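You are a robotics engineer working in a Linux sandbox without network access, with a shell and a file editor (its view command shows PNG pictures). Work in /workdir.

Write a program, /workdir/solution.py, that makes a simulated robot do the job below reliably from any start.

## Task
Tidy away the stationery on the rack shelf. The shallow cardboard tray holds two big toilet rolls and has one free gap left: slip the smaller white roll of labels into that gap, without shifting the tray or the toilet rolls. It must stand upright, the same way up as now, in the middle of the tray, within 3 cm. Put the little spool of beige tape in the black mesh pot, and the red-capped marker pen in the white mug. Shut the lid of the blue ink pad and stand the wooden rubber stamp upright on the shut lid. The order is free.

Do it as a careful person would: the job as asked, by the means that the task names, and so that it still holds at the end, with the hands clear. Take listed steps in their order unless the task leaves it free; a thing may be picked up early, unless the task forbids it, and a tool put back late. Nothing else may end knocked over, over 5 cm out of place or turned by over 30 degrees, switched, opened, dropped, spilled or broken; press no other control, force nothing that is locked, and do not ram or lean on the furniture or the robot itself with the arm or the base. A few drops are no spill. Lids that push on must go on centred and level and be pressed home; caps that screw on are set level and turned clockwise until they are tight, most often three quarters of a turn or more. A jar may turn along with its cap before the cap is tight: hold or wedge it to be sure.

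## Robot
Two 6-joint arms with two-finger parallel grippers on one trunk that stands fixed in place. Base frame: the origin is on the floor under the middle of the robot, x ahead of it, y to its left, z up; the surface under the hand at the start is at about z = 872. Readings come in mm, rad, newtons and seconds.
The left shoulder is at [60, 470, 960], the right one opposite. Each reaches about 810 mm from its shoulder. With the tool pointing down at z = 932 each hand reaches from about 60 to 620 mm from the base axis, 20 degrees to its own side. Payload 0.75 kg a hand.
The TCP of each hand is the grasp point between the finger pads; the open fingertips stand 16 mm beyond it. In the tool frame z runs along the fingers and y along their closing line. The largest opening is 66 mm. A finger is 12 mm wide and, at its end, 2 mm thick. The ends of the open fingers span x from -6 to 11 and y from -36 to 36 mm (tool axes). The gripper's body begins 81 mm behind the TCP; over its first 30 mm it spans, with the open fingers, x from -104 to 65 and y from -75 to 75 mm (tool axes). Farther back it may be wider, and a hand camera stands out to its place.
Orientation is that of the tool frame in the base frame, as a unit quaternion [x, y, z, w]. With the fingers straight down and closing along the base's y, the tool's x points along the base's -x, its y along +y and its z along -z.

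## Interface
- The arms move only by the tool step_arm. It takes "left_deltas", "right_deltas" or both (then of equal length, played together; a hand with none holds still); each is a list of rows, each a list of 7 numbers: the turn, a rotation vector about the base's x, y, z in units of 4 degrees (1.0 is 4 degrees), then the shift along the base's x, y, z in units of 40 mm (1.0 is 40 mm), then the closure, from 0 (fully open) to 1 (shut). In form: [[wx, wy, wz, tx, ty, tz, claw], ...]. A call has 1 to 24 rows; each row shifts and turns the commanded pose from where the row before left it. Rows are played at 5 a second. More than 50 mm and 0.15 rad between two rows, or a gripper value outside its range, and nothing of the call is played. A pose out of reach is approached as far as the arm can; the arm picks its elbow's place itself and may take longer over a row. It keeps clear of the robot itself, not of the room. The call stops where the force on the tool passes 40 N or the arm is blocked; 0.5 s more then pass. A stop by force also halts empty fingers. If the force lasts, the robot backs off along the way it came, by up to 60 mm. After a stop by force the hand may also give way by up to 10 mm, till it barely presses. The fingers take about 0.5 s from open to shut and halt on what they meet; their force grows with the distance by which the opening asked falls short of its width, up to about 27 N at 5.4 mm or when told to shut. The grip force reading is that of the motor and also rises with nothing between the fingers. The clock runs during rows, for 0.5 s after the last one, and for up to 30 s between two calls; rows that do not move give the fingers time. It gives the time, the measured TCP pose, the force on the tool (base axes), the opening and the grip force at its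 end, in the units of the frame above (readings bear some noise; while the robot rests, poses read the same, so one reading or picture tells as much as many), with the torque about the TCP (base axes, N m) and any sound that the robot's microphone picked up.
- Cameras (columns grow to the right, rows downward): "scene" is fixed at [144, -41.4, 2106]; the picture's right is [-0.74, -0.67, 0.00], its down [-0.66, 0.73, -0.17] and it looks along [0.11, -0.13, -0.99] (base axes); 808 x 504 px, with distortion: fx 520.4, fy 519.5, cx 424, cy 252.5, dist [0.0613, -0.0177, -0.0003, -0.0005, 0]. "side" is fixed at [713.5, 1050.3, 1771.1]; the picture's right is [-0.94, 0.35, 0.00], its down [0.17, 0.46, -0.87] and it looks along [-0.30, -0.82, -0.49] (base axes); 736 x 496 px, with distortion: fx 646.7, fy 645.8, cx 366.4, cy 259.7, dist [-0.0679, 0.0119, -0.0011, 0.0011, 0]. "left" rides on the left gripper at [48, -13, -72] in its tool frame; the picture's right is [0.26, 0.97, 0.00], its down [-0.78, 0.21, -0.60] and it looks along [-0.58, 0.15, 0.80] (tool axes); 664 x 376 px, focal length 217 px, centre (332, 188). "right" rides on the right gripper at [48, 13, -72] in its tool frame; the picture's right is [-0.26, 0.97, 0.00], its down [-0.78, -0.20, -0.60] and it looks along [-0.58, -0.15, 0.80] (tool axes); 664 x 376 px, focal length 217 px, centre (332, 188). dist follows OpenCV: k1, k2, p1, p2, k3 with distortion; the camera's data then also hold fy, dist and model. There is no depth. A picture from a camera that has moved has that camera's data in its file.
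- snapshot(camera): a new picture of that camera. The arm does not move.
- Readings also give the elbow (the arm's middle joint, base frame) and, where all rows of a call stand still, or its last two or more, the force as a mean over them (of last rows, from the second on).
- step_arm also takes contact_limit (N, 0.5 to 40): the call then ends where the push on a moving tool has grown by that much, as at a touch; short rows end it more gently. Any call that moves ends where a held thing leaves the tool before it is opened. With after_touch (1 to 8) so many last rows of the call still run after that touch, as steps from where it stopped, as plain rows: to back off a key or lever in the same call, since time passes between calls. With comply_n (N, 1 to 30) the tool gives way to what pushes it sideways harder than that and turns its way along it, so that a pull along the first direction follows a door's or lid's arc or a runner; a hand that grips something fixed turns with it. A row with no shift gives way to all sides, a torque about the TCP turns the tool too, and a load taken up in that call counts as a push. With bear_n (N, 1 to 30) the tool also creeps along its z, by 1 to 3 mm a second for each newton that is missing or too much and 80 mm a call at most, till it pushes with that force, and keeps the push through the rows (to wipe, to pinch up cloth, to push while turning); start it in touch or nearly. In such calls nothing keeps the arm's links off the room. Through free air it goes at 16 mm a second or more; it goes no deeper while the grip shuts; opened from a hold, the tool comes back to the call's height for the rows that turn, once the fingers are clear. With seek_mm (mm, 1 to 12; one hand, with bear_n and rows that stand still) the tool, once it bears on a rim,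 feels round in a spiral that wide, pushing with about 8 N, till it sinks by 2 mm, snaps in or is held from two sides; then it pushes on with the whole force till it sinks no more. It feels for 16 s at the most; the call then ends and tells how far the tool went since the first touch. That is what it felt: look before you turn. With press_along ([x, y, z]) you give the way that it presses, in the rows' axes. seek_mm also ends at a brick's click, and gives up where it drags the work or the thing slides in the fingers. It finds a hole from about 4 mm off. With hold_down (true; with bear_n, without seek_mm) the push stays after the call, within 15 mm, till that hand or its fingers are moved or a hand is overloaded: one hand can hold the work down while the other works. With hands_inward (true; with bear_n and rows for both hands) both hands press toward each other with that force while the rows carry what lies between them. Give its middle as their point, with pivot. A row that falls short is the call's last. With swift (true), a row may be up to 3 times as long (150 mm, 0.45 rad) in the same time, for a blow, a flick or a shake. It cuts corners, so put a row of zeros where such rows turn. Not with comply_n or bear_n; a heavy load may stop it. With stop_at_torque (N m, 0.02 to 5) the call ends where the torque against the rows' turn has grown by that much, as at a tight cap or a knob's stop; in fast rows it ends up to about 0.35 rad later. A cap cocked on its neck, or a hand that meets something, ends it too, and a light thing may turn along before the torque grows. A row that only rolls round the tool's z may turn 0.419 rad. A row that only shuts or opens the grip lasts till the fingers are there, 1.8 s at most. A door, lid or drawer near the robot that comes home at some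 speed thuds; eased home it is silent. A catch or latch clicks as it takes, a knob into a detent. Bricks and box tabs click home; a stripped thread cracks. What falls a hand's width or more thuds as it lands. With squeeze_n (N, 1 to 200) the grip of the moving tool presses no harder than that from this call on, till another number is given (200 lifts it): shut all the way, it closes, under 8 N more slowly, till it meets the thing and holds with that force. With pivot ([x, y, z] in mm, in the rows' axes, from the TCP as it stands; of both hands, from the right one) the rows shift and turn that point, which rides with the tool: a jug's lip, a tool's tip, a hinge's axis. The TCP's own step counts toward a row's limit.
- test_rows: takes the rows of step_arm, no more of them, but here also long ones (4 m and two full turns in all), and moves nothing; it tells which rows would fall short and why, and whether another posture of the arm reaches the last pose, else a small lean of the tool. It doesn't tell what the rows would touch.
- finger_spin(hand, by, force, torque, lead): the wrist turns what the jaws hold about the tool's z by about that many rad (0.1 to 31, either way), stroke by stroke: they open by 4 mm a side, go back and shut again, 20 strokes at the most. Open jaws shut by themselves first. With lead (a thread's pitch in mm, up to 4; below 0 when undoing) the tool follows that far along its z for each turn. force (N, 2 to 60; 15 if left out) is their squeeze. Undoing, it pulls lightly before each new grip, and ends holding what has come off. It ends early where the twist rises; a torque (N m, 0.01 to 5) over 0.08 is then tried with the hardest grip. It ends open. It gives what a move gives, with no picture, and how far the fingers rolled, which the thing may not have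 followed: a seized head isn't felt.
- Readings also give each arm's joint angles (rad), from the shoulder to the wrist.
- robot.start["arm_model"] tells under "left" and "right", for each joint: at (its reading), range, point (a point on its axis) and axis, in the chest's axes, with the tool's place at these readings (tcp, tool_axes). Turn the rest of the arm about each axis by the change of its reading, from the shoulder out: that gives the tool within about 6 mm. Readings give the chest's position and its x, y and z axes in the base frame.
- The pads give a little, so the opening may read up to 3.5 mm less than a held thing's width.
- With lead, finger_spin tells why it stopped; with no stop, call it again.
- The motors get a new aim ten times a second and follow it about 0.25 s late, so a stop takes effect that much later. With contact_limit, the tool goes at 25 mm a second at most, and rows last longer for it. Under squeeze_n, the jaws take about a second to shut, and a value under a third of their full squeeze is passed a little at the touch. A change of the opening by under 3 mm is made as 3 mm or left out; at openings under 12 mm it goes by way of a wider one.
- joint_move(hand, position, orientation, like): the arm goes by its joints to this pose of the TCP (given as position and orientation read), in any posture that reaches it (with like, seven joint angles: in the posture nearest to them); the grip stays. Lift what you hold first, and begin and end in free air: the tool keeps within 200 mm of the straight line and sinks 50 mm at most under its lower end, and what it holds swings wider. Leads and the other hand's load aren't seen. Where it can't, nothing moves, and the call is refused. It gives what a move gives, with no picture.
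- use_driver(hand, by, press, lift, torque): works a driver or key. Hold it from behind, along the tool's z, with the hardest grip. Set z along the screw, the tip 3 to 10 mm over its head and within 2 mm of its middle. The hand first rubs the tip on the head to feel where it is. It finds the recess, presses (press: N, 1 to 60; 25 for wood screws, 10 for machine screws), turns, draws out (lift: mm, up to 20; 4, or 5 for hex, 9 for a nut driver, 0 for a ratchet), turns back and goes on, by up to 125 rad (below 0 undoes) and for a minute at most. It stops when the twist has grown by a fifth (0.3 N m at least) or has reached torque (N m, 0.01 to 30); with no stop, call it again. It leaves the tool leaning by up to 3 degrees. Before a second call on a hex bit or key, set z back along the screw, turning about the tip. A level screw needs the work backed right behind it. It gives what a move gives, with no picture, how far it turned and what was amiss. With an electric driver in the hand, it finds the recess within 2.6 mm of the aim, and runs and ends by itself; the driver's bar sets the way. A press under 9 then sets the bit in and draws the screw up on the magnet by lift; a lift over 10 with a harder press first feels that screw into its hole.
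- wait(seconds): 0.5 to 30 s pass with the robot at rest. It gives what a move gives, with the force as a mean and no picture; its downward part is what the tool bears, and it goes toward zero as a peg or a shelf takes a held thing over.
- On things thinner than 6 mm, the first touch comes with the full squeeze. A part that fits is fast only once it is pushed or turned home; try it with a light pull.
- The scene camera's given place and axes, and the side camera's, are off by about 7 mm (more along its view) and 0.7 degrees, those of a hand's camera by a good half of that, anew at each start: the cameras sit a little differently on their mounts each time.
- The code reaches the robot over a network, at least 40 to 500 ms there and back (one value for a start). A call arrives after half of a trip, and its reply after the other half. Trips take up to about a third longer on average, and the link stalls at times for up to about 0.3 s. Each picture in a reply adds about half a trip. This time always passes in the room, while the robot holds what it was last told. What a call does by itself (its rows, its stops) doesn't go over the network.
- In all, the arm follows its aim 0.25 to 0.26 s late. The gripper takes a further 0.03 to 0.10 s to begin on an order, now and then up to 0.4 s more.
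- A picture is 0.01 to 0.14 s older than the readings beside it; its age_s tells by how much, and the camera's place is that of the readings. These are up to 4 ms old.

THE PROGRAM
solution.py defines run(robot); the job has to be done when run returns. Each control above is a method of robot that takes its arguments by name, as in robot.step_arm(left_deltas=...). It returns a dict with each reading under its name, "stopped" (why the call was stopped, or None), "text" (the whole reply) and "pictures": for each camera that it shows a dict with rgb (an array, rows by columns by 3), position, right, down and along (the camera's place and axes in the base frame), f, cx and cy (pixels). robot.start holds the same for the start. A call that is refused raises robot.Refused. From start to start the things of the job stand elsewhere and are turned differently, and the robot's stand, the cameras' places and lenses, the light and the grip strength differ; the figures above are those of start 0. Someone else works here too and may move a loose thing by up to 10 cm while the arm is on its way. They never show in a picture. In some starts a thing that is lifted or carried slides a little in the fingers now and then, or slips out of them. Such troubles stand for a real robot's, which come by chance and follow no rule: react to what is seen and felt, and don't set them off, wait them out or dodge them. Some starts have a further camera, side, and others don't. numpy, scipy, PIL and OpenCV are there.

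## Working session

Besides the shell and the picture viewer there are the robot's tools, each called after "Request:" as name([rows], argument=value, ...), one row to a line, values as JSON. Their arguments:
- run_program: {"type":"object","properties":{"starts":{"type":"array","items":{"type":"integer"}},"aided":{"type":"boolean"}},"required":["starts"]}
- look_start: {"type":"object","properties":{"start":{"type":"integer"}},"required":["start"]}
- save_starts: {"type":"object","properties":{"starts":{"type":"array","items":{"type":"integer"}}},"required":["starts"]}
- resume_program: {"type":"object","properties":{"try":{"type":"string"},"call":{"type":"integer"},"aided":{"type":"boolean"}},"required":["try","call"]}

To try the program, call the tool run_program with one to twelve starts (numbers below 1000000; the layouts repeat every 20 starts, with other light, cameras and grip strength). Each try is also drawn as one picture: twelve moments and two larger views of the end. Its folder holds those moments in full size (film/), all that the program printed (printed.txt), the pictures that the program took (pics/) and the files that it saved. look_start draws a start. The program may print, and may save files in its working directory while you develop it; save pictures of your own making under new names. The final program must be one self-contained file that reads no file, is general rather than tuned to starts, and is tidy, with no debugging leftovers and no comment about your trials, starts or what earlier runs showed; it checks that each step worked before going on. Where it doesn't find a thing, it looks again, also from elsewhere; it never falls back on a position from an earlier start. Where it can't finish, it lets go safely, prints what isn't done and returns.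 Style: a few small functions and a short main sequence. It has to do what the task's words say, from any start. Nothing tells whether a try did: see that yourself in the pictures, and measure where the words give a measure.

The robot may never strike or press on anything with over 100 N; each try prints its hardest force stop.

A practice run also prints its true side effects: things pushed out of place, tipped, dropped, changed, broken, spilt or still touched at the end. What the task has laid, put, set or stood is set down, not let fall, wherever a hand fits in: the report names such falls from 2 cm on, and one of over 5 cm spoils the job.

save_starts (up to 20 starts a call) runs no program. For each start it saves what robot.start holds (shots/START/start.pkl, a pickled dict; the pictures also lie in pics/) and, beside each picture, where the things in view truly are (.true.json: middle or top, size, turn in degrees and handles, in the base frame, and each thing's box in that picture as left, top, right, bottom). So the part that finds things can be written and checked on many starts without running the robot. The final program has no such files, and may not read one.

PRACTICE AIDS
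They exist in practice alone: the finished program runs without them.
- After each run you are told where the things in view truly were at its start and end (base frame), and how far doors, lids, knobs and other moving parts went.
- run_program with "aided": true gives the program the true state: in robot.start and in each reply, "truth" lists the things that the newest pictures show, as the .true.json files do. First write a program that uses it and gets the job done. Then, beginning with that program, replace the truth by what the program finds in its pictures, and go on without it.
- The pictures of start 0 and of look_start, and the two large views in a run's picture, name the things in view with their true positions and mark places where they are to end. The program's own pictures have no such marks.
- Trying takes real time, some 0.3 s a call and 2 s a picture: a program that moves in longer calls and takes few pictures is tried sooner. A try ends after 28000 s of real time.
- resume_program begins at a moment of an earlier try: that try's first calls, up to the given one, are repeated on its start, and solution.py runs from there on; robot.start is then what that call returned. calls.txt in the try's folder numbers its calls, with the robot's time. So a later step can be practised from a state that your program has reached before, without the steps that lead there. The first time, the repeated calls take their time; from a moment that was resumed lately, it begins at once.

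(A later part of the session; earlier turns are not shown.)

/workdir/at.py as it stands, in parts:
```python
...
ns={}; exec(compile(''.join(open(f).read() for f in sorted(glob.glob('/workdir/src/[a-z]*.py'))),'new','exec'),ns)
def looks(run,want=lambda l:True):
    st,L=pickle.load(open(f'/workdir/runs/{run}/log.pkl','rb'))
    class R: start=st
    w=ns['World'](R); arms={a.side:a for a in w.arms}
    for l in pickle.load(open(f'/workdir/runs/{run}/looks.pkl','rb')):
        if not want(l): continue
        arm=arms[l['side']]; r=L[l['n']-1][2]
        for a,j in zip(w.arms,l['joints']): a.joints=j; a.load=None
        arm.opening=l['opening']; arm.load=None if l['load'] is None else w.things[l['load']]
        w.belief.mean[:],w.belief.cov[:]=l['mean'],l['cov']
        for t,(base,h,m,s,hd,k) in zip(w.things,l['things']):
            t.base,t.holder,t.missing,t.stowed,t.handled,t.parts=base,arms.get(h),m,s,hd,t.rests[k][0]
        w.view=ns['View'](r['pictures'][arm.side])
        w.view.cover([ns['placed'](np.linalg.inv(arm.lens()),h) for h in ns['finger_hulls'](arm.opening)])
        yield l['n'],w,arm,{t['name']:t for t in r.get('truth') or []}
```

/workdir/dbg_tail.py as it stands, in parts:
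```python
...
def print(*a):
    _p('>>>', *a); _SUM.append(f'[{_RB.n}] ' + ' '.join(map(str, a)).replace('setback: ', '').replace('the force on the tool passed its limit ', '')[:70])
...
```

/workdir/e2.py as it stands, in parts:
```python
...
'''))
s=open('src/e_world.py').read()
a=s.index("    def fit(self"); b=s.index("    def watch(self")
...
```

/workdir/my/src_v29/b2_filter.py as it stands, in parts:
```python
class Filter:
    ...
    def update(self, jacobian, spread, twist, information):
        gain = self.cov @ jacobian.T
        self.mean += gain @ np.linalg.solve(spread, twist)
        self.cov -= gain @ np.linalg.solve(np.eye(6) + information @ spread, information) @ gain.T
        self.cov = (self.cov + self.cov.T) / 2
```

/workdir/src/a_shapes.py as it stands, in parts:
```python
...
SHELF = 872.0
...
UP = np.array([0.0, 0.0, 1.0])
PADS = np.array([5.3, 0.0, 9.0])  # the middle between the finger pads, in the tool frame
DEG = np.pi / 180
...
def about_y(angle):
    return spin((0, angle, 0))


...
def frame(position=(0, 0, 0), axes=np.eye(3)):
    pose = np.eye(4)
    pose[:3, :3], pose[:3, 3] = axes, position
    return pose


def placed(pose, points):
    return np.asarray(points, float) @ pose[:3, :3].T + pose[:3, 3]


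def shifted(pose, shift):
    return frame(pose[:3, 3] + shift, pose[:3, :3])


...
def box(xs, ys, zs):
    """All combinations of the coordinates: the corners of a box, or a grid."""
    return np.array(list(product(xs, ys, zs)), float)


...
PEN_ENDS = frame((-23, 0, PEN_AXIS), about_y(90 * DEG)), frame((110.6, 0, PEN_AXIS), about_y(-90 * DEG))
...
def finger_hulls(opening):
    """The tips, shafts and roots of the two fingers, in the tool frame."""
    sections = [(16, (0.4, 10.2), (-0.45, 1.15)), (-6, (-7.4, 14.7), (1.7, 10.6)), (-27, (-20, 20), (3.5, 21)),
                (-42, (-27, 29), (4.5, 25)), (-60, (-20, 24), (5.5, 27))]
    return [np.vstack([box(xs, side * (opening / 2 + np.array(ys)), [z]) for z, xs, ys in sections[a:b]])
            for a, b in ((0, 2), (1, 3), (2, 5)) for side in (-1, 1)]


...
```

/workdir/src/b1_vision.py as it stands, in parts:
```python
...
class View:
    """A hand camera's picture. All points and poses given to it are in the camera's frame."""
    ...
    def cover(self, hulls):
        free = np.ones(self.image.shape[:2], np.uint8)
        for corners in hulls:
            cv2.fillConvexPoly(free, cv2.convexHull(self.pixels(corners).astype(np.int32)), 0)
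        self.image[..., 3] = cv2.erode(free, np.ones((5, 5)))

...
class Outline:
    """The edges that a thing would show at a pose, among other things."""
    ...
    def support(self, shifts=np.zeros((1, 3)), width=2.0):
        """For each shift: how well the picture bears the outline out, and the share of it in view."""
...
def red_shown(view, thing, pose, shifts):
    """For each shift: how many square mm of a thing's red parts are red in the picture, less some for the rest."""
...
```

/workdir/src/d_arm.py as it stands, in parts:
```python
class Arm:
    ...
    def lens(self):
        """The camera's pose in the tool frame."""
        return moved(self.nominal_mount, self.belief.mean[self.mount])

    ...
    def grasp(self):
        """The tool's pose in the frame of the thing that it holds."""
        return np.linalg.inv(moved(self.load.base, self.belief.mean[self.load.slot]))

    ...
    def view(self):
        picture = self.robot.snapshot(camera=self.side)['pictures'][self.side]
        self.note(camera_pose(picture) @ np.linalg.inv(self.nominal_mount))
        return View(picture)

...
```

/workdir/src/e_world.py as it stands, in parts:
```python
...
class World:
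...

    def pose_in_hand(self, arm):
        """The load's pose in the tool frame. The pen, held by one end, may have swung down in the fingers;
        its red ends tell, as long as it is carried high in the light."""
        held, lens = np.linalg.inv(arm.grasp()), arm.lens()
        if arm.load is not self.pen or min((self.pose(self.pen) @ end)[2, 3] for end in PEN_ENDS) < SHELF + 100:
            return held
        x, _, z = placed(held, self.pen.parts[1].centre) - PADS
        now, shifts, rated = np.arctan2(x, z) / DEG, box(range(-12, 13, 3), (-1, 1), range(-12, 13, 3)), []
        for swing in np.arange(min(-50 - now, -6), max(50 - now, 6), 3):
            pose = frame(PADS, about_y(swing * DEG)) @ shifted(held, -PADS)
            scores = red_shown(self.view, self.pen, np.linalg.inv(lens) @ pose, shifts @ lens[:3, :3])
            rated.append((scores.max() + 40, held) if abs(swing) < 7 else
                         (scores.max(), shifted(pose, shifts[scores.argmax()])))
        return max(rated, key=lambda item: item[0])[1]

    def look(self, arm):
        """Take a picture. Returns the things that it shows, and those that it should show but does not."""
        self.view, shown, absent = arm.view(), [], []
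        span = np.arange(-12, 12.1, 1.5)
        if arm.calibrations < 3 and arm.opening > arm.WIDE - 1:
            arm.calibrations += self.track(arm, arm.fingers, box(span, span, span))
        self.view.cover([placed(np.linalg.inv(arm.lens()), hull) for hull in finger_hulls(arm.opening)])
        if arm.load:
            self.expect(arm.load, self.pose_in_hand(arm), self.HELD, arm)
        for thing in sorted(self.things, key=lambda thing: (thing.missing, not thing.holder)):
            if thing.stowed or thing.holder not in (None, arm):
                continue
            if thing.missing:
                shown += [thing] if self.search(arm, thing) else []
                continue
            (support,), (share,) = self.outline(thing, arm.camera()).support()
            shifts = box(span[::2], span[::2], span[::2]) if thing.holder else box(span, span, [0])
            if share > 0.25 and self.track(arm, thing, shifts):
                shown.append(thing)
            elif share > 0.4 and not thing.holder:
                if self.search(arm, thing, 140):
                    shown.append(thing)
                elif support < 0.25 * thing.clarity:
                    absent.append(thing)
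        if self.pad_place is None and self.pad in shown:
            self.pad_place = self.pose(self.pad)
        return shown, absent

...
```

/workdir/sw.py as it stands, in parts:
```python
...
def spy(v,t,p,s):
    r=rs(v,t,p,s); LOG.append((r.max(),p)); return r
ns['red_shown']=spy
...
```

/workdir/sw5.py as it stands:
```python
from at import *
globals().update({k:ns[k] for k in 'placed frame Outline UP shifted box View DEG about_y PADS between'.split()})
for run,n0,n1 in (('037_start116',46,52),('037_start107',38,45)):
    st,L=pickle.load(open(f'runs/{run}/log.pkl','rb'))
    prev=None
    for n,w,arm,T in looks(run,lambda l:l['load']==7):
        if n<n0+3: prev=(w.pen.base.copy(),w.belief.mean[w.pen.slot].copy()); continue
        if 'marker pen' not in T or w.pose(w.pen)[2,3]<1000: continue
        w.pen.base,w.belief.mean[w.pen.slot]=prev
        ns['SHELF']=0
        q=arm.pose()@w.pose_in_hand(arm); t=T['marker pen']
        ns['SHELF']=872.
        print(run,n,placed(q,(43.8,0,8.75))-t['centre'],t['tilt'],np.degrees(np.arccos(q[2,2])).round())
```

View /workdir/my/a.jpg

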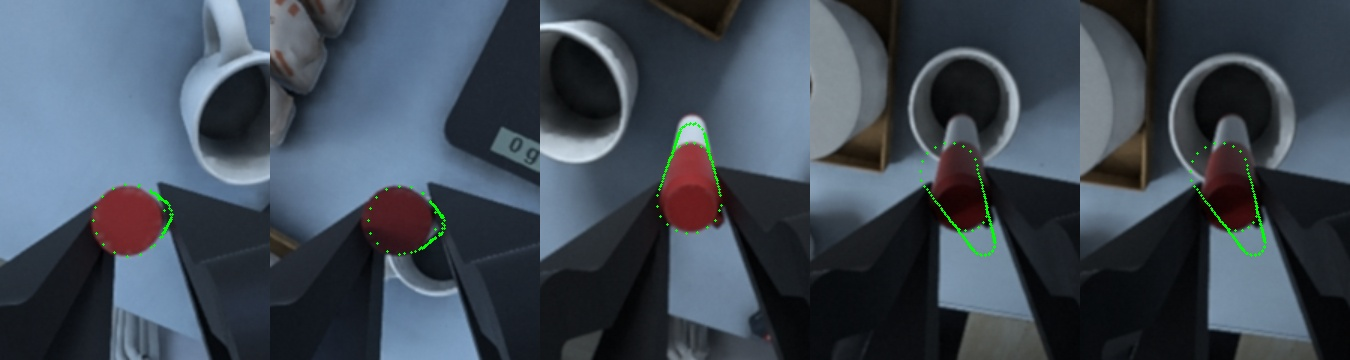

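```bash
cd /workdir && export OMP_NUM_THREADS=1 && python - <<'E'
s=open('src/e_world.py').read()
a=s.index('        now, shifts, rated = np.arctan2'); b=s.index('        return max(rated, key=lambda item: item[0])[1]\n\n    def look')
s=s[:a]+'''        now, slides, rated = np.arctan2(x, z) / DEG, box(np.arange(-6, 7, 1.5), (-1, 1), range(-12, 13, 4)), []
        for swing in np.arange(min(-50 - now, -6), max(50 - now, 6), 3):
            pose = frame(PADS, about_y(swing * DEG)) @ shifted(held, -PADS)
            shifts = slides @ about_y((now + swing) * DEG).T
            scores = red_shown(self.view, self.pen, np.linalg.inv(lens) @ pose, shifts @ lens[:3, :3])
            scores -= 0.7 * slides[:, 0] ** 2
            rated.append((scores.max() + 40, held) if abs(swing) < 7 else
                         (scores.max(), shifted(pose, shifts[scores.argmax()])))
'''+s[b:]
open('src/e_world.py','w').write(s)
E
python sw5.py; sed -i 's/LOG.append((r.max(),p)); return r/LOG.append(((r-.7*SL[:,0]**2).max(),p)); return r/; s/^rs=ns/SL=box(np.arange(-6, 7, 1.5), (-1, 1), range(-12, 13, 4)); rs=ns/' sw.py; python sw.py | cut -c1-250 | head -8; python - <<'E'
from at import *
for run,n0 in (('033_start216',170),('037_start116',40),('037_start107',35),('034_start100',40)):
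    for n,w,arm,T in looks(run,lambda l:l['load']==7 and l['n']>=n0):
        h=np.linalg.inv(arm.grasp()); c=ns['placed'](h,w.pen.parts[1].centre)-ns['PADS']; ax=h[:3,0]
        print(run,n,np.degrees(np.arctan2(c[0],c[2])).round(),'axis off',c-ax*(c@ax),'lens',arm.lens()[:3,3]); break
E
```

```text
037_start116 52 [-5.21  1.82  1.96] 60 58.0
037_start116 56 [-6.53 -1.05  2.94] 98 96.0
037_start107 45 [ 16.71 -23.96  10.91] 83 46.0
037_start107 49 [-32.21 -11.01   3.37] 88 52.0
037_start107 52 [-32.3   -9.86   2.42] 89 52.0
037_start107 54 [-30.84  -9.37   1.8 ] 89 55.0
037_start107 56 [-32.97 -10.07   3.35] 89 52.0
199 380/148@9>0 | 202 10/104@42>42 | 206 6/102@42>42 | 208 8/132@90>90 | 213 9/140@93>93 | 216 11/142@93>93 | 221 10/117@93>93 | 224 12/148@93>93 | 226 12/108@93>93 | 228 13/115@93>93 | 0.2779712677001953
90 [ 64.16  66.44  87.12 393.46]
80/80@-11>0 x105 (3_start100:269)
93/92@-11>0 x103 (3_start100:216)
91/88@-10>0 x103 (3_start100:203)
80/77@-9>0 x105 (3_start100:356)
77/74@-10>0 x106 (3_start100:290)
80/77@-9>0 x105 (3_start100:257)
033_start216 170 -84.0 axis off [-0.32  0.2  -1.94] lens [ 50.03  13.98 -73.66]
037_start116 40 -85.0 axis off [-0.35 -0.07 -2.18] lens [ 51.26  12.54 -73.23]
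037_start107 36 -67.0 axis off [ 1.5  -1.22  4.23] lens [ 50.45   7.57 -78.38]
034_start100 41 -82.0 axis off [-0.04  0.54 -0.33] lens [ 54.55   9.58 -74.83]
```

```bash
cd /workdir && export OMP_NUM_THREADS=1 && cat > sw7.py <<'E'
from at import *
import cv2,json
globals().update({k:ns[k] for k in 'placed frame Outline UP shifted box View DEG about_y PADS between finger_hulls red_shown'.split()})
SL=box(np.arange(-10,10.1,2), (-1, 1), range(-12, 13, 4))
def tab(w,arm):
    held, lens = np.linalg.inv(arm.grasp()), arm.lens()
    x, _, z = placed(held, w.pen.parts[1].centre) - PADS; now=np.arctan2(x,z)/DEG; out=[]; A=np.arange(min(-50 - now, -6), max(50 - now, 6), 3)
    for swing in A:
        pose = np.linalg.inv(lens)@frame(PADS, about_y(swing * DEG)) @ shifted(held, -PADS)
        sh = SL @ about_y((now + swing) * DEG).T @ lens[:3,:3]
        o=Outline(w.view,w.pen,pose); su,share=o.support(sh)
        out.append((red_shown(w.view,w.pen,pose,sh),su*share*o.size*3))
    return A,np.float32(out)
def pic(run,n):
    j=json.load(open(f'runs/{run}/pics/{n:03d}_right.json')); j['rgb']=cv2.imread(f'runs/{run}/pics/{n:03d}_right.png')[:,:,::-1]; return j
R=[]
for n,w,arm,T in looks('033_start216',lambda l:l['n']==170): pass
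for n in (202,206,208,213,216,221,224,226,228):
    w.view=View(pic('030_start216',n)); w.view.cover([placed(np.linalg.inv(arm.lens()),h) for h in finger_hulls(16)])
    R.append(('216',n,86,*tab(w,arm)))
for run,n0,a in (('037_start116',49,50),('037_start107',41,66)):
    for n,w,arm,T in looks(run,lambda l:l['load']==7):
        if n<n0: prev=(w.pen.base.copy(),w.belief.mean[w.pen.slot].copy()); continue
        w.pen.base,w.belief.mean[w.pen.slot]=prev
        R.append((run[-3:],n,a,*tab(w,arm)))
for run in sorted(glob.glob('runs/02[349]_*'))+sorted(glob.glob('runs/03[34]*')):
    for n,w,arm,T in looks(run[5:],lambda l:l['load']==7):
        if min((w.pose(w.pen) @ e)[2, 3] for e in ns['PEN_ENDS'])>972: R.append((run[7:],n,0,*tab(w,arm)))
pickle.dump((SL,R),open('my/sw.pkl','wb'))
E
cat > sw3.py <<'E'
import pickle,numpy as np
SL,R=pickle.load(open('my/sw.pkl','rb'))
for c,p in ((0,0),(.5,0),(1,0),(1.5,0),(1,.2)):
    T=[];F=[]
    for run,n,a,A,S in R:
        s=(S[:,0]+c*S[:,1]-p*SL[:,0]**2).max(1); own=np.abs(A)<7; i=np.argmax(np.where(own,-1e9,s))
        (T if a else F).append((s[i]-s[own].max(),A[i]-a,run,n))
    print(c,p,'true',' '.join('%.0f@%.0f'%t[:2] for t in T)); print('    false',' '.join('%.0f@%.0f(%s:%d)'%t for t in sorted(F)[::-1][:4]))
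E
time python sw7.py; python sw3.py
```

```text
0 0 true 216@-2 146@-2 239@1 229@4 268@4 218@4 232@4 214@4 225@4 146@4 150@4 148@-2 149@-2 150@4 51@-3 65@-42 67@-39 64@-39 63@-42
    false 16@21(4_start100:41) 6@9(3_start103:182) 0@-8(3_start100:269) 0@-10(3_start100:203)
0.5 0 true 290@-2 157@-2 310@1 289@4 353@4 262@4 278@4 270@4 277@4 158@4 165@-2 163@-2 167@-2 168@-2 109@0 87@-6 85@-6 83@-30 97@-6
    false 7@9(4_start100:41) 6@-9(3_start100:365) 5@-9(3_start100:340) 3@-12(3_start100:353)
1 0 true 360@-2 166@-2 377@1 345@4 435@4 306@4 323@4 324@4 330@4 169@4 175@-2 178@-2 185@-2 186@-2 173@0 137@-6 136@-6 129@-6 149@-6
    false 9@-9(3_start100:365) 8@-14(3_start100:266) 7@-12(3_start100:353) 7@-9(3_start100:340)
1.5 0 true 430@-2 174@-2 443@1 400@4 518@4 348@4 368@4 378@4 382@4 183@-2 186@-2 192@-2 200@-2 203@-2 235@0 187@-6 188@-6 177@-6 197@-6
    false 16@-14(3_start100:266) 12@-9(3_start100:353) 10@-9(3_start100:365) 10@-9(3_start100:344)
1 0.2 true 341@-2 147@-2 358@1 325@4 419@4 289@4 306@4 307@4 313@4 169@4 181@-2 178@-2 185@-2 186@-2 174@-3 152@-6 149@-6 138@-6 156@-6
    false 10@-9(3_start100:365) 9@9(4_start100:41) 8@-9(3_start100:340) 7@-12(3_start100:353)
real	1m30.172s
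user	1m15.356s
sys	0m2.018s
```

```bash
cd /workdir && export OMP_NUM_THREADS=1 && python - <<'E'
s=open('src/e_world.py').read()
a=s.index('    def pose_in_hand'); b=s.index('    def look(self, arm)')
s=s[:a]+'''    def pose_in_hand(self, arm):
        """The load's pose in the tool frame. The pen, held by one end, may have swung down in the fingers;
        its red ends and its outline tell, as long as it is carried high in the light."""
        held, lens, rated = np.linalg.inv(arm.grasp()), arm.lens(), []
        if arm.load is not self.pen or min((self.pose(self.pen) @ end)[2, 3] for end in PEN_ENDS) < SHELF + 100:
            return held
        slant = np.arctan2(*(placed(held, self.pen.parts[1].centre) - PADS)[::2])
        slides = box(range(-10, 11, 2), (-1, 1), range(-12, 13, 4))
        for swing in np.arange(min(-0.87 - slant, -0.1), max(0.87 - slant, 0.1), 0.05):
            pose = np.linalg.inv(lens) @ frame(PADS, about_y(swing)) @ shifted(held, -PADS)
            shifts, outline = slides @ about_y(slant + swing).T @ lens[:3, :3], Outline(self.view, self.pen, pose)
            scores = red_shown(self.view, self.pen, pose, shifts) + 3 * outline.size * np.prod(outline.support(shifts), 0)
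            rated.append((scores.max() + 60, held) if abs(swing) < 0.12 else
                         (scores.max(), lens @ shifted(pose, shifts[scores.argmax()])))
        return max(rated, key=lambda item: item[0])[1]

'''+s[b:]
s=s.replace('''            scores = red_shown(self.view, self.pen, pose, shifts) + 3 * outline.size * np.prod(outline.support(shifts), 0)
''','''            support, share = outline.support(shifts)
            scores = red_shown(self.view, self.pen, pose, shifts) + 3 * outline.size * share * support
''')
open('src/e_world.py','w').write(s)
E
python sw5.py; ./build.sh dbg
```

```text
037_start116 52 [-9.76  6.25 -1.9 ] 60 64.0
037_start116 56 [-7.21  0.94 -1.03] 98 97.0
037_start107 45 [-3.38 -0.26 -7.82] 83 85.0
037_start107 49 [-0.4   1.    1.24] 88 86.0
037_start107 52 [-0.25  1.54  4.41] 89 86.0
037_start107 54 [-0.28  1.29  4.79] 89 87.0
037_start107 56 [-0.94  1.41  5.2 ] 89 86.0
1459 solution.py
```

Request:
run_program(starts=[103,106,112,119], aided=true)

```text
start 103: the program ran to its end; ended at 178 s after 70 calls; force stops 0; side effects: none; picture: runs/038_start103/film.png
truly, at the start (base frame, mm): label roll middle [284.0, -342.0, 898.0], turned 8.0 degrees; delivery tray top [470.0, -306.0, 876.0], turned -90.0 degrees; tape roll on its spool middle [270.0, -183.0, 893.0], turned -169.0 degrees; pen pot middle [546.0, -46.0, 921.0], turned 151.0 degrees; marker pen middle [293.0, -632.0, 881.0], turned 53.0 degrees; mug middle [556.0, -637.0, 919.0], turned -67.0 degrees; ink pad lid middle [423.0, 112.0, 916.0], turned to 100.2 degrees (shut 0.0, open 180.0); rubber stamp middle [271.0, -89.0, 911.0], turned -5.0 degrees; ink pad middle [376.0, 124.0, 879.0], turned -105.0 degrees; toilet roll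 middle [470.0, -216.0, 925.0], turned -90.0 degrees; toilet roll middle [470.0, -396.0, 925.0], turned -90.0 degrees; cardboard tray middle [470.0, -306.0, 887.0], turned -90.0 degrees; day pad pack middle [660.0, -306.0, 914.0], turned -87.0 degrees
truly, at the end (base frame, mm): label roll middle [284.0, -342.0, 898.0], turned 8.0 degrees; delivery tray top [470.0, -306.0, 876.0], turned -90.0 degrees; tape roll on its spool middle [270.0, -183.0, 893.0], turned -169.0 degrees; pen pot middle [546.0, -46.0, 921.0], turned 151.0 degrees; marker pen middle [541.0, -610.0, 942.0], turned -44.0 degrees; mug middle [556.0, -636.0, 919.0], turned -68.0 degrees; ink pad lid middle [423.0, 112.0, 916.0], turned to 100.2 degrees (shut 0.0, open 180.0); rubber stamp middle [271.0, -89.0, 911.0], turned -5.0 degrees; ink pad middle [376.0, 124.0, 879.0], turned -105.0 degrees; bench scale tare button middle [719.0, -590.0, 891.0], slid to -0.0 (shut 0.0, open 2.0); toilet roll middle [470.0, -396.0, 925.0], turned -90.0 degrees; scanner power switch middle [792.0, -734.0, 904.0], turned to -10.0 degrees (shut -10.0, open 10.0); bench scale middle [805.0, -535.0, 881.0], turned -90.0 degrees; barcode scanner middle [836.0, -705.0, 959.0], turned -102.0 degrees; cardboard tray middle [470.0, -306.0, 887.0], turned -90.0 degrees; day pad pack middle [660.0, -306.0, 914.0], turned -87.0 degrees
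truly, parts that move: ink pad lid turns from 0 (shut) to 180 (open) degrees: 100.2 at the start, 100.2 to 100.2 on the way, 100.2 at the end; bench scale tare button slides from 0 (shut) to 2 (open) mm: -0 at the start, -0 to -0 on the way, -0 at the end; green flask flip lid turns from 0 (shut) to 125 (open) degrees: 0.6 at the start, 0.6 to 0.6 on the way, 0.6 at the end; black flask flip lid turns from 0 (shut) to 125 (open) degrees: 0.5 at the start, 0.5 to 0.5 on the way, 0.5 at the end; green flask lock ring turns from 0 (shut) to 120 (open) degrees: 0 at the start, 0 to 0 on the way, 0 at the end; scanner power switch turns from -10 (shut) to 10 (open) degrees: -10 at the start, -10 to -10 on the way, -10 at the end
[51] TURNED -67; [53] SWUNG 43; [70] True | real 158

start 106: the program ran to its end; ended at 136 s after 60 calls; force stops 0; side effects: none; picture: runs/038_start106/film.png
truly, at the start (base frame, mm): label roll middle [340.0, -343.0, 898.0], turned 94.0 degrees; delivery tray top [470.0, -314.0, 876.0], turned -90.0 degrees; tape roll on its spool middle [274.0, -203.0, 893.0], turned 37.0 degrees; pen pot middle [540.0, -62.0, 921.0], turned -112.0 degrees; marker pen middle [405.0, -551.0, 881.0], turned -83.0 degrees; mug middle [497.0, -558.0, 919.0], turned 109.0 degrees; ink pad lid middle [358.0, 71.0, 916.0], turned to 100.2 degrees (shut 0.0, open 180.0); rubber stamp middle [303.0, -54.0, 911.0], turned 4.0 degrees; ink pad middle [367.0, 23.0, 879.0], turned 11.0 degrees; toilet roll middle [470.0, -224.0, 925.0], turned -90.0 degrees; toilet roll middle [470.0, -404.0, 925.0], turned -90.0 degrees; cardboard tray middle [470.0, -314.0, 887.0], turned -90.0 degrees; day pad pack middle [660.0, -315.0, 914.0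], turned -87.0 degrees; long pad pack middle [659.0, -171.0, 913.0], turned -92.0 degrees
truly, at the end (base frame, mm): label roll middle [340.0, -343.0, 898.0], turned 94.0 degrees; delivery tray top [470.0, -314.0, 876.0], turned -90.0 degrees; tape roll on its spool middle [274.0, -203.0, 893.0], turned 37.0 degrees; pen pot middle [540.0, -62.0, 921.0], turned -112.0 degrees; marker pen middle [502.0, -573.0, 946.0], turned 44.0 degrees; mug middle [497.0, -558.0, 919.0], turned 109.0 degrees; ink pad lid middle [358.0, 71.0, 916.0], turned to 100.2 degrees (shut 0.0, open 180.0); rubber stamp middle [303.0, -54.0, 911.0], turned 4.0 degrees; ink pad middle [367.0, 23.0, 879.0], turned 11.0 degrees; toilet roll middle [470.0, -404.0, 925.0], turned -90.0 degrees; bench scale tare button middle [719.0, -590.0, 891.0], slid to -0.0 (shut 0.0, open 2.0); cardboard tray middle [470.0, -314.0, 887.0], turned -90.0 degrees; day pad pack middle [660.0, -315.0, 914.0], turned -87.0 degrees; bench scale middle [805.0, -535.0, 881.0], turned -90.0 degrees; scanner power switch middle [791.0, -734.0, 904.0], turned to -10.0 degrees (shut -10.0, open 10.0); day pad pack middle [731.0, -320.0, 913.0], turned -88.0 degrees
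truly, parts that move: ink pad lid turns from 0 (shut) to 180 (open) degrees: 100.2 at the start, 100.2 to 100.2 on the way, 100.2 at the end; bench scale tare button slides from 0 (shut) to 2 (open) mm: -0 at the start, -0 to -0 on the way, -0 at the end; scanner power switch turns from -10 (shut) to 10 (open) degrees: -10 at the start, -10 to -10 on the way, -10 at the end; black flask flip lid turns from 0 (shut) to 125 (open) degrees: 0.5 at the start, 0.5 to 0.5 on the way, 0.5 at the end
[41] TURNED -85; [43] SWUNG 72; [60] True | real 147

start 112: the program ran to its end; ended at 166 s after 67 calls; force stops 0; side effects: none; picture: runs/038_start112/film.png
truly, at the start (base frame, mm): label roll middle [308.0, -351.0, 898.0], turned 34.0 degrees; delivery tray top [484.0, -316.0, 876.0], turned -90.0 degrees; tape roll on its spool middle [262.0, -215.0, 893.0], turned -155.0 degrees; pen pot middle [545.0, -57.0, 921.0], turned 105.0 degrees; marker pen middle [362.0, -638.0, 881.0], turned 87.0 degrees; mug middle [558.0, -643.0, 919.0], turned -46.0 degrees; ink pad lid middle [482.0, 62.0, 916.0], turned to 100.2 degrees (shut 0.0, open 180.0); rubber stamp middle [291.0, -40.0, 911.0], turned 164.0 degrees; ink pad middle [478.0, 111.0, 879.0], turned -175.0 degrees; toilet roll middle [485.0, -226.0, 925.0], turned -90.0 degrees; toilet roll middle [483.0, -406.0, 925.0], turned -90.0 degrees; cardboard tray middle [484.0, -316.0, 887.0], turned -90.0 degrees
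truly, at the end (base frame, mm): label roll middle [308.0, -351.0, 898.0], turned 34.0 degrees; delivery tray top [484.0, -316.0, 876.0], turned -90.0 degrees; tape roll on its spool middle [262.0, -215.0, 893.0], turned -155.0 degrees; pen pot middle [545.0, -57.0, 921.0], turned 105.0 degrees; marker pen middle [511.0, -579.0, 936.0], turned 118.0 degrees; mug middle [558.0, -643.0, 919.0], turned -46.0 degrees; ink pad lid middle [482.0, 62.0, 916.0], turned to 100.2 degrees (shut 0.0, open 180.0); rubber stamp middle [291.0, -40.0, 911.0], turned 164.0 degrees; ink pad middle [478.0, 111.0, 879.0], turned -175.0 degrees; bench scale tare button middle [719.0, -590.0, 891.0], slid to -0.0 (shut 0.0, open 2.0); toilet roll middle [483.0, -406.0, 925.0], turned -90.0 degrees; scanner power switch middle [792.0, -734.0, 904.0], turned to -10.0 degrees (shut -10.0, open 10.0); bench scale middle [805.0, -535.0, 881.0], turned -90.0 degrees; barcode scanner middle [836.0, -705.0, 959.0], turned -102.0 degrees; cardboard tray middle [484.0, -316.0, 887.0], turned -90.0 degrees; day pad pack middle [660.0, -301.0, 914.0], turned -87.0 degrees
truly, parts that move: ink pad lid turns from 0 (shut) to 180 (open) degrees: 100.2 at the start, 100.2 to 100.2 on the way, 100.2 at the end; bench scale tare button slides from 0 (shut) to 2 (open) mm: -0 at the start, -0 to -0 on the way, -0 at the end; scanner power switch turns from -10 (shut) to 10 (open) degrees: -10 at the start, -10 to -10 on the way, -10 at the end
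[43] TURNED -55; [46] SWUNG 60; [67] True | real 163

start 119: the program ran to its end; ended at 172 s after 74 calls; force stops 0; side effects: none; picture: runs/038_start119/film.png
truly, at the start (base frame, mm): label roll middle [271.0, -324.0, 898.0], turned -76.0 degrees; delivery tray top [470.0, -281.0, 876.0], turned -90.0 degrees; tape roll on its spool middle [283.0, -183.0, 893.0], turned -133.0 degrees; pen pot middle [547.0, -25.0, 921.0], turned -87.0 degrees; marker pen middle [341.0, -551.0, 881.0], turned 8.0 degrees; mug middle [601.0, -554.0, 919.0], turned 118.0 degrees; ink pad lid middle [421.0, 86.0, 916.0], turned to 100.2 degrees (shut 0.0, open 180.0); rubber stamp middle [311.0, -67.0, 911.0], turned 108.0 degrees; ink pad middle [414.0, 135.0, 879.0], turned -172.0 degrees; toilet roll middle [470.0, -191.0, 925.0], turned -90.0 degrees; toilet roll middle [470.0, -371.0, 925.0], turned -90.0 degrees; cardboard tray middle [470.0, -281.0, 887.0], turned -90.0 degrees
truly, at the end (base frame, mm): label roll middle [271.0, -324.0, 898.0], turned -76.0 degrees; delivery tray top [470.0, -281.0, 876.0], turned -90.0 degrees; tape roll on its spool middle [283.0, -183.0, 893.0], turned -133.0 degrees; pen pot middle [547.0, -25.0, 921.0], turned -87.0 degrees; marker pen middle [593.0, -571.0, 943.0], turned 14.0 degrees; mug middle [601.0, -554.0, 919.0], turned 118.0 degrees; ink pad lid middle [421.0, 86.0, 916.0], turned to 100.2 degrees (shut 0.0, open 180.0); rubber stamp middle [311.0, -67.0, 911.0], turned 108.0 degrees; ink pad middle [414.0, 135.0, 879.0], turned -172.0 degrees; bench scale tare button middle [719.0, -590.0, 891.0], slid to -0.0 (shut 0.0, open 2.0); toilet roll middle [470.0, -371.0, 925.0], turned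 -90.0 degrees; bench scale middle [805.0, -535.0, 881.0], turned -90.0 degrees; scanner power switch middle [792.0, -734.0, 904.0], turned to -10.0 degrees (shut -10.0, open 10.0); day pad pack middle [660.0, -281.0, 914.0], turned -87.0 degrees; barcode scanner middle [836.0, -705.0, 959.0], turned -102.0 degrees; day pad pack middle [731.0, -287.0, 913.0], turned -88.0 degrees
truly, parts that move: ink pad lid turns from 0 (shut) to 180 (open) degrees: 100.2 at the start, 100.2 to 100.2 on the way, 100.2 at the end; bench scale tare button slides from 0 (shut) to 2 (open) mm: -0 at the start, -0 to -0 on the way, -0 at the end; scanner power switch turns from -10 (shut) to 10 (open) degrees: -10 at the start, -10 to -10 on the way, -10 at the end
[49] TURNED -71; [51] SWUNG 26; [55] SWUNG 26; [55] the marker pen has slid in the fingers; [74] True | real 168
```

```bash
cd /workdir && for s in 103 106 112 119; do echo $s; grep -A60 -m1 'TURNED' runs/038_start$s/dbg.txt | grep -E '>>>|T mark' | cut -c1-120 | sed 's/| mug.*//' | head -10; done
```

```text
103
>>> setback: TURNED -67
>>> SWUNG 43
        T mark [ 565. -543. 1054.] tilt 56/47 err [16.1  5.9  6.7] 
        T mark [ 556. -624. 1065.] tilt 99/90 err [3.5 8.9 0.1] 
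        T mark [ 555. -623. 1027.] tilt 99/90 err [4.2 9.  0.2] 
        T mark [ 555. -624.  991.] tilt 99/90 err [ 4.2  8.6 -0.2] 
        T mark [ 557. -624.  963.] tilt 100/90 err [3.8 9.1 0.5] 
        T mark [ 541. -610.  942.] tilt 118/90 err [19.5 -5.1  9.8] 
>>> True
106
>>> setback: TURNED -85
>>> SWUNG 72
        T mark [ 586. -552. 1042.] tilt 71/71 err [-1.7  2.4  0.9] 
        T mark [ 500. -575. 1064.] tilt 91/90 err [ 0.5 -1.2  1.6] 
        T mark [ 500. -573. 1024.] tilt 91/90 err [ 0.8 -0.6  2. ] 
        T mark [ 501. -573.  991.] tilt 91/90 err [ 0.6 -0.6  1.5] 
        T mark [ 501. -573.  964.] tilt 91/90 err [ 1.1 -0.5  2. ] 
        T mark [ 502. -573.  946.] tilt 90/90 err [ 1.1 -1.3  5.6] 
>>> True
112
>>> setback: TURNED -55
>>> SWUNG 60
        T mark [ 523. -698. 1056.] tilt 46/68 err [-26.5   9.1  -3.2] 
        T mark [ 531. -609. 1056.] tilt 67/88 err [ 12.9 -19.2   8.4] 
        T mark [ 529. -608. 1019.] tilt 67/88 err [ 12.8 -18.2   7.3] 
        T mark [ 528. -603.  990.] tilt 51/88 err [ 16.8 -23.9   2.5] 
        T mark [ 523. -599.  976.] tilt 20/88 err [ 22.2 -32.2 -12.9] 
        T mark [ 511. -579.  936.] tilt 66/88 err [ 33.7 -50.2  15.2] 
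        T mark [ 511. -579.  936.] tilt 66/88 err [ 33.7 -50.2  15.2] 
>>> True
119
>>> setback: TURNED -71
>>> SWUNG 26
        T mark [ 686. -525. 1061.] tilt 50/25 err [  2.9 -18.3  28.8] 
>>> SWUNG 26
        T mark [ 635. -549. 1072.] tilt 123/116 err [-5.5 -8.1  5.3] 
>>> setback: the marker pen has slid in the fingers
        T mark [ 625. -568. 1056.] tilt 55/49 err [-0.5 -0.6  9.8] 
        T mark [ 612. -566. 1056.] tilt 97/90 err [-4.  -4.2  7.6] 
        T mark [ 613. -566. 1019.] tilt 97/90 err [-3.9 -3.2  7.8] 
        T mark [ 614. -565.  983.] tilt 97/90 err [-4.  -3.3  7.5] 
```

```bash
cd /workdir && ls runs/038_start112/ov_0[3-6]* runs/038_start119/ov_05* runs/038_start103/ov_05* | tr '\n' ' ' | sed 's/runs\/038_start//g'; python - <<'E'
import cv2,numpy as np,glob
f=['112/ov_037','112/ov_046','112/ov_050','112/ov_054','103/ov_053','119/ov_051','119/ov_055']
import os
ims=[cv2.resize(cv2.imread(f'runs/038_start{x}.jpg')[0:300,230:430],None,fx=1.3,fy=1.3) for x in f if os.path.exists(f'runs/038_start{x}.jpg')]
top=np.hstack(ims); g=sorted(glob.glob('runs/038_start112/ov_*'))[-2:]
bot=np.hstack([cv2.imread(x) for x in g]); W=max(top.shape[1],bot.shape[1])
pad=lambda a:np.pad(a,((0,0),(0,W-a.shape[1]),(0,0)))
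cv2.imwrite('my/a.jpg',np.vstack([pad(top),pad(bot)]))
E
```

```text
103/ov_053.jpg 103/ov_056.jpg 103/ov_058.jpg 112/ov_031.jpg 112/ov_033.jpg 112/ov_035.jpg 112/ov_046.jpg 112/ov_051.jpg 112/ov_053.jpg 112/ov_056.jpg 112/ov_059.jpg 112/ov_065.jpg 112/ov_067.jpg 119/ov_051.jpg 119/ov_055.jpg 119/ov_057.jpg 
```

View /workdir/my/a.jpg

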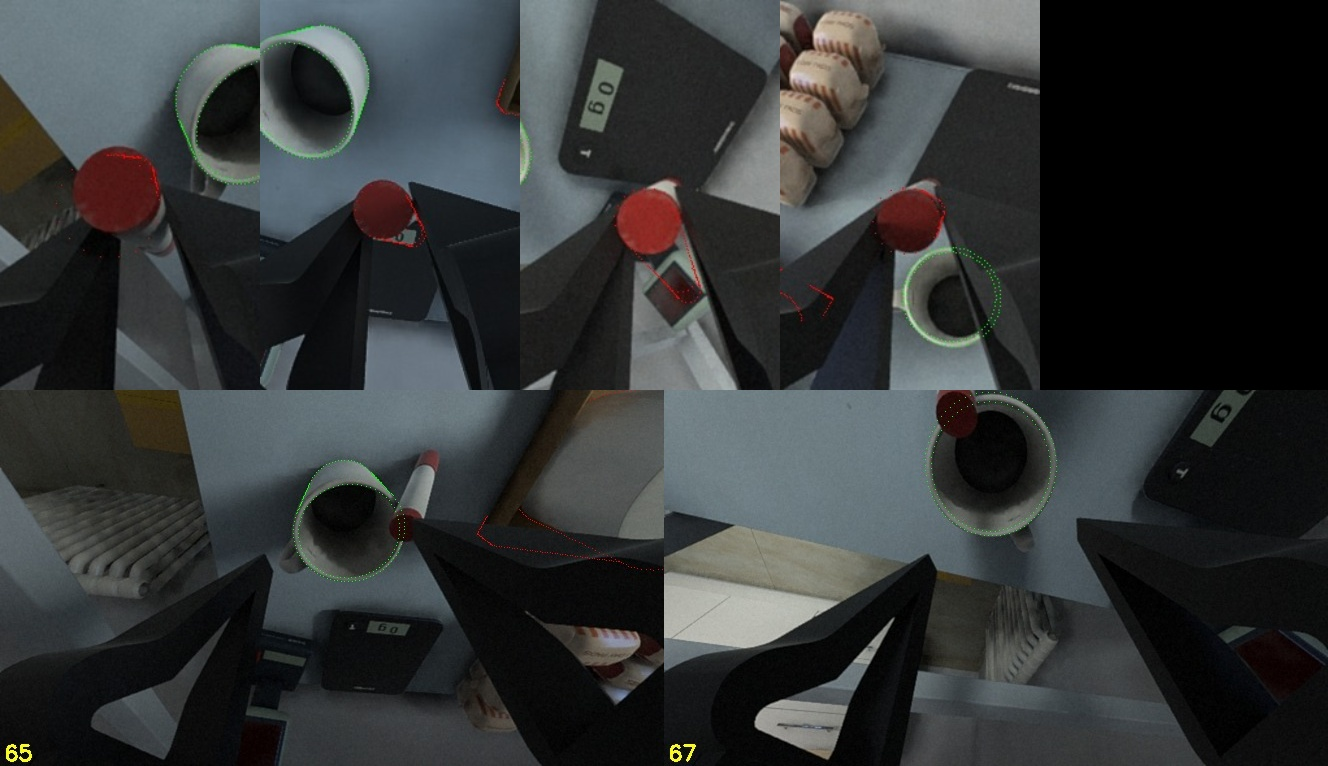

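```bash
cd /workdir && export OMP_NUM_THREADS=1 && cat > sw8.py <<'E'
from at import *
import cv2,json
exec(open('sw7.py').read().split('def pic')[0].split('import cv2,json')[1])
ims=[]
for run,n0,ns_ in (('038_start112',42,(46,51)),('038_start103',48,(53,)),('038_start119',46,(51,55))):
    st,L=pickle.load(open(f'runs/{run}/log.pkl','rb'))
    for n,w,arm,T in looks(run,lambda l:l['load']==7):
        if n<n0: prev=(w.pen.base.copy(),w.belief.mean[w.pen.slot].copy()); continue
        if n not in ns_: continue
        w.pen.base,w.belief.mean[w.pen.slot]=prev
        A,S=tab(w,arm); s=S.sum(1); top=s.max()
        print(run,n,' '.join('%.0f:%.0f+%.0f%s'%(a,*Si[:,si.argmax()],SL[si.argmax()][::2].astype(int).tolist()) for a,Si,si in zip(A,S,s) if si.max()>top-70).replace(', ',','))
        im=L[n-1][2]['pictures'][arm.side]['rgb'][:,:,::-1].astype(float)**.8*3; im[w.view.image[...,3]<1]*=(1,1.5,1)
        ims.append(cv2.resize(im[90:260,260:400].clip(0,255).astype(np.uint8),None,fx=2,fy=2))
cv2.imwrite('my/a.jpg',np.hstack(ims))
E
python sw8.py
```

```text
038_start112 46 45:146+66[4,-4] 54:152+44[10,-4] 57:169+82[10,-8] 60:183+67[10,-12] 63:128+59[10,-8]
038_start112 51 36:109+74[4,4] 39:134+72[2,0] 42:128+58[-2,-8] 45:145+31[6,0] 48:139+25[8,0] 51:144+18[6,-8] 54:146+36[10,-4] 57:160+68[10,-8] 60:174+57[10,-12] 63:124+50[10,-8]
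038_start103 53 30:75+20[0,8] 33:81+22[0,8] 36:87+26[0,4] 39:108+30[0,4] 42:106+44[0,4] 45:106+53[0,4] 48:104+31[4,12] 51:118+26[2,0] 54:113+25[2,0] 57:118+33[4,0] 60:110+31[4,4] 63:92+24[4,8] 66:83+24[6,0] 69:77+23[6,4] 120:96+12[10,12] 123:95+10[10,12] 126:88+10[8,12] 129:81+13[4,12]
038_start119 51 24:183+24[0,12] 27:212+25[-6,0] 30:164+10[-6,0] 45:115+66[0,4] 57:125+44[4,-4]
038_start119 55 27:70+17[-2,8] 30:84+18[-2,8] 33:86+19[0,12] 36:101+21[-2,4] 39:107+18[-2,4] 42:105+14[0,8] 45:113+34[0,4] 48:115+25[0,4] 51:111+21[0,0] 54:116+29[2,4] 57:114+37[2,0] 60:106+47[2,8] 63:85+32[4,0] 66:84+26[4,4] 69:73+23[4,4] 72:62+21[2,12] 117:90+12[8,12] 120:93+9[8,12] 123:94+6[10,8] 126:90+5[10,8] 129:83+2[10,8] 132:85+3[10,8]
```

View /workdir/my/a.jpg

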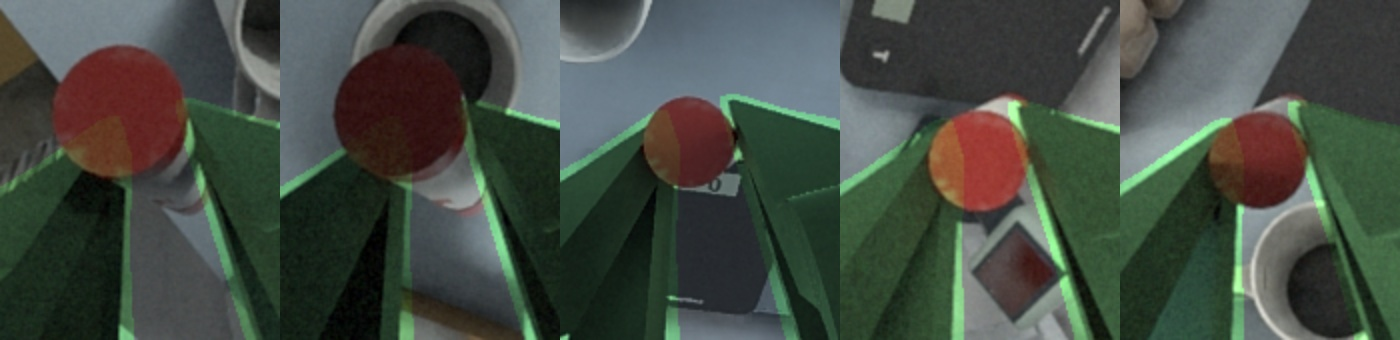

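```bash
cd /workdir && export OMP_NUM_THREADS=1 && cat > sw9.py <<'E'
from at import *
exec(open('sw7.py').read().split('def pic')[0].split('import cv2,json')[1])
SL_,R=pickle.load(open('my/sw.pkl','rb'))
for run,n0,n1,a in (('038_start112',42,53,38),('038_start103',48,60,52),('038_start119',46,64,59),('038_start106',38,52,72)):
    for n,w,arm,T in looks(run,lambda l:l['load']==7):
        if n<n0: prev=(w.pen.base.copy(),w.belief.mean[w.pen.slot].copy()); continue
        if n>n1: continue
        w.pen.base,w.belief.mean[w.pen.slot]=prev
        R.append((run[-3:],n,a,*tab(w,arm)))
pickle.dump((SL,R),open('my/sw2.pkl','wb'))
E
python sw9.py; cat > sw3.py <<'E'
import pickle,numpy as np
SL,R=pickle.load(open('my/sw2.pkl','rb'))
print(' '.join(f'{r[0]}:{r[1]}' for r in R if r[2]))
for c,p,q,m in ((1,0,0,0),(1,.3,.1,0),(1,.4,.2,2),(1,.6,.2,3),(1.5,.4,.2,2),(1.5,.6,.3,2),(2,.6,.3,2)):
    T=[];F=[]
    for run,n,a,A,S in R:
        s=(S[:,0]+c*S[:,1]-p*(SL[:,0]-m)**2-q*SL[:,2]**2).max(1); own=np.abs(A)<7; i=np.argmax(np.where(own,-1e9,s))
        (T if a else F).append((s[i]-s[own].max(),A[i]-a,run,n))
    print(c,p,q,m,'min gain %.0f'%min(T)[0],' '.join('%.0f'%t[1] for t in T),'false %.0f'%max(F)[0])
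E
python sw3.py
```

```text
216:202 216:206 216:208 216:213 216:216 216:221 216:224 216:226 216:228 116:52 116:56 116:58 116:60 116:62 107:45 107:49 107:52 107:54 107:56 112:46 112:51 112:53 103:53 103:56 103:58 103:60 119:51 119:55 119:57 119:60 119:62 119:64 106:43 106:48 106:50 106:52
1 0 0 0 min gain 129 -2 -2 1 4 4 4 4 4 4 4 -2 -2 -2 -2 0 -6 -6 -6 -6 19 22 22 -7 -4 5 8 -32 1 -17 -20 -14 -14 0 0 0 0 false 9
1 0.3 0.1 0 min gain 124 -2 -2 1 4 4 4 4 4 4 -2 -2 -2 -2 -2 -3 -6 -6 -6 -6 19 1 1 -7 -4 5 -4 -32 -2 -17 -20 -14 -14 0 0 0 0 false 10
1 0.4 0.2 2 min gain 115 -2 -2 1 4 4 4 4 4 4 4 -2 -2 -2 -2 -3 -6 -6 -6 -6 19 1 1 -7 -4 5 -4 -32 -2 -17 -20 -14 -14 0 0 0 0 false 16
1 0.6 0.2 3 min gain 112 -2 -2 1 4 4 4 4 4 4 4 -2 -2 -2 -2 -3 -6 -6 -6 -6 19 1 1 -7 -4 5 -4 -32 -2 -17 -20 -14 -14 0 0 0 0 false 23
1.5 0.4 0.2 2 min gain 122 -2 -2 1 4 4 4 4 4 4 4 -2 -2 -2 -2 -3 -6 -6 -6 -6 19 1 1 -7 -4 5 8 -32 1 -17 -20 -14 -14 0 0 0 0 false 19
1.5 0.6 0.3 2 min gain 98 -2 -44 1 4 4 4 4 4 4 4 -2 -2 -2 -2 -3 -6 -6 -6 -6 7 1 1 -7 -4 5 8 -32 -2 -17 -20 -14 -14 0 0 0 0 false 29
2 0.6 0.3 2 min gain 107 -2 -29 1 4 4 4 4 4 4 -2 -2 -2 -2 -2 -3 -6 -6 -6 -6 19 1 1 -7 -4 5 8 -14 1 -2 -20 -14 -14 0 0 0 0 false 31
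```

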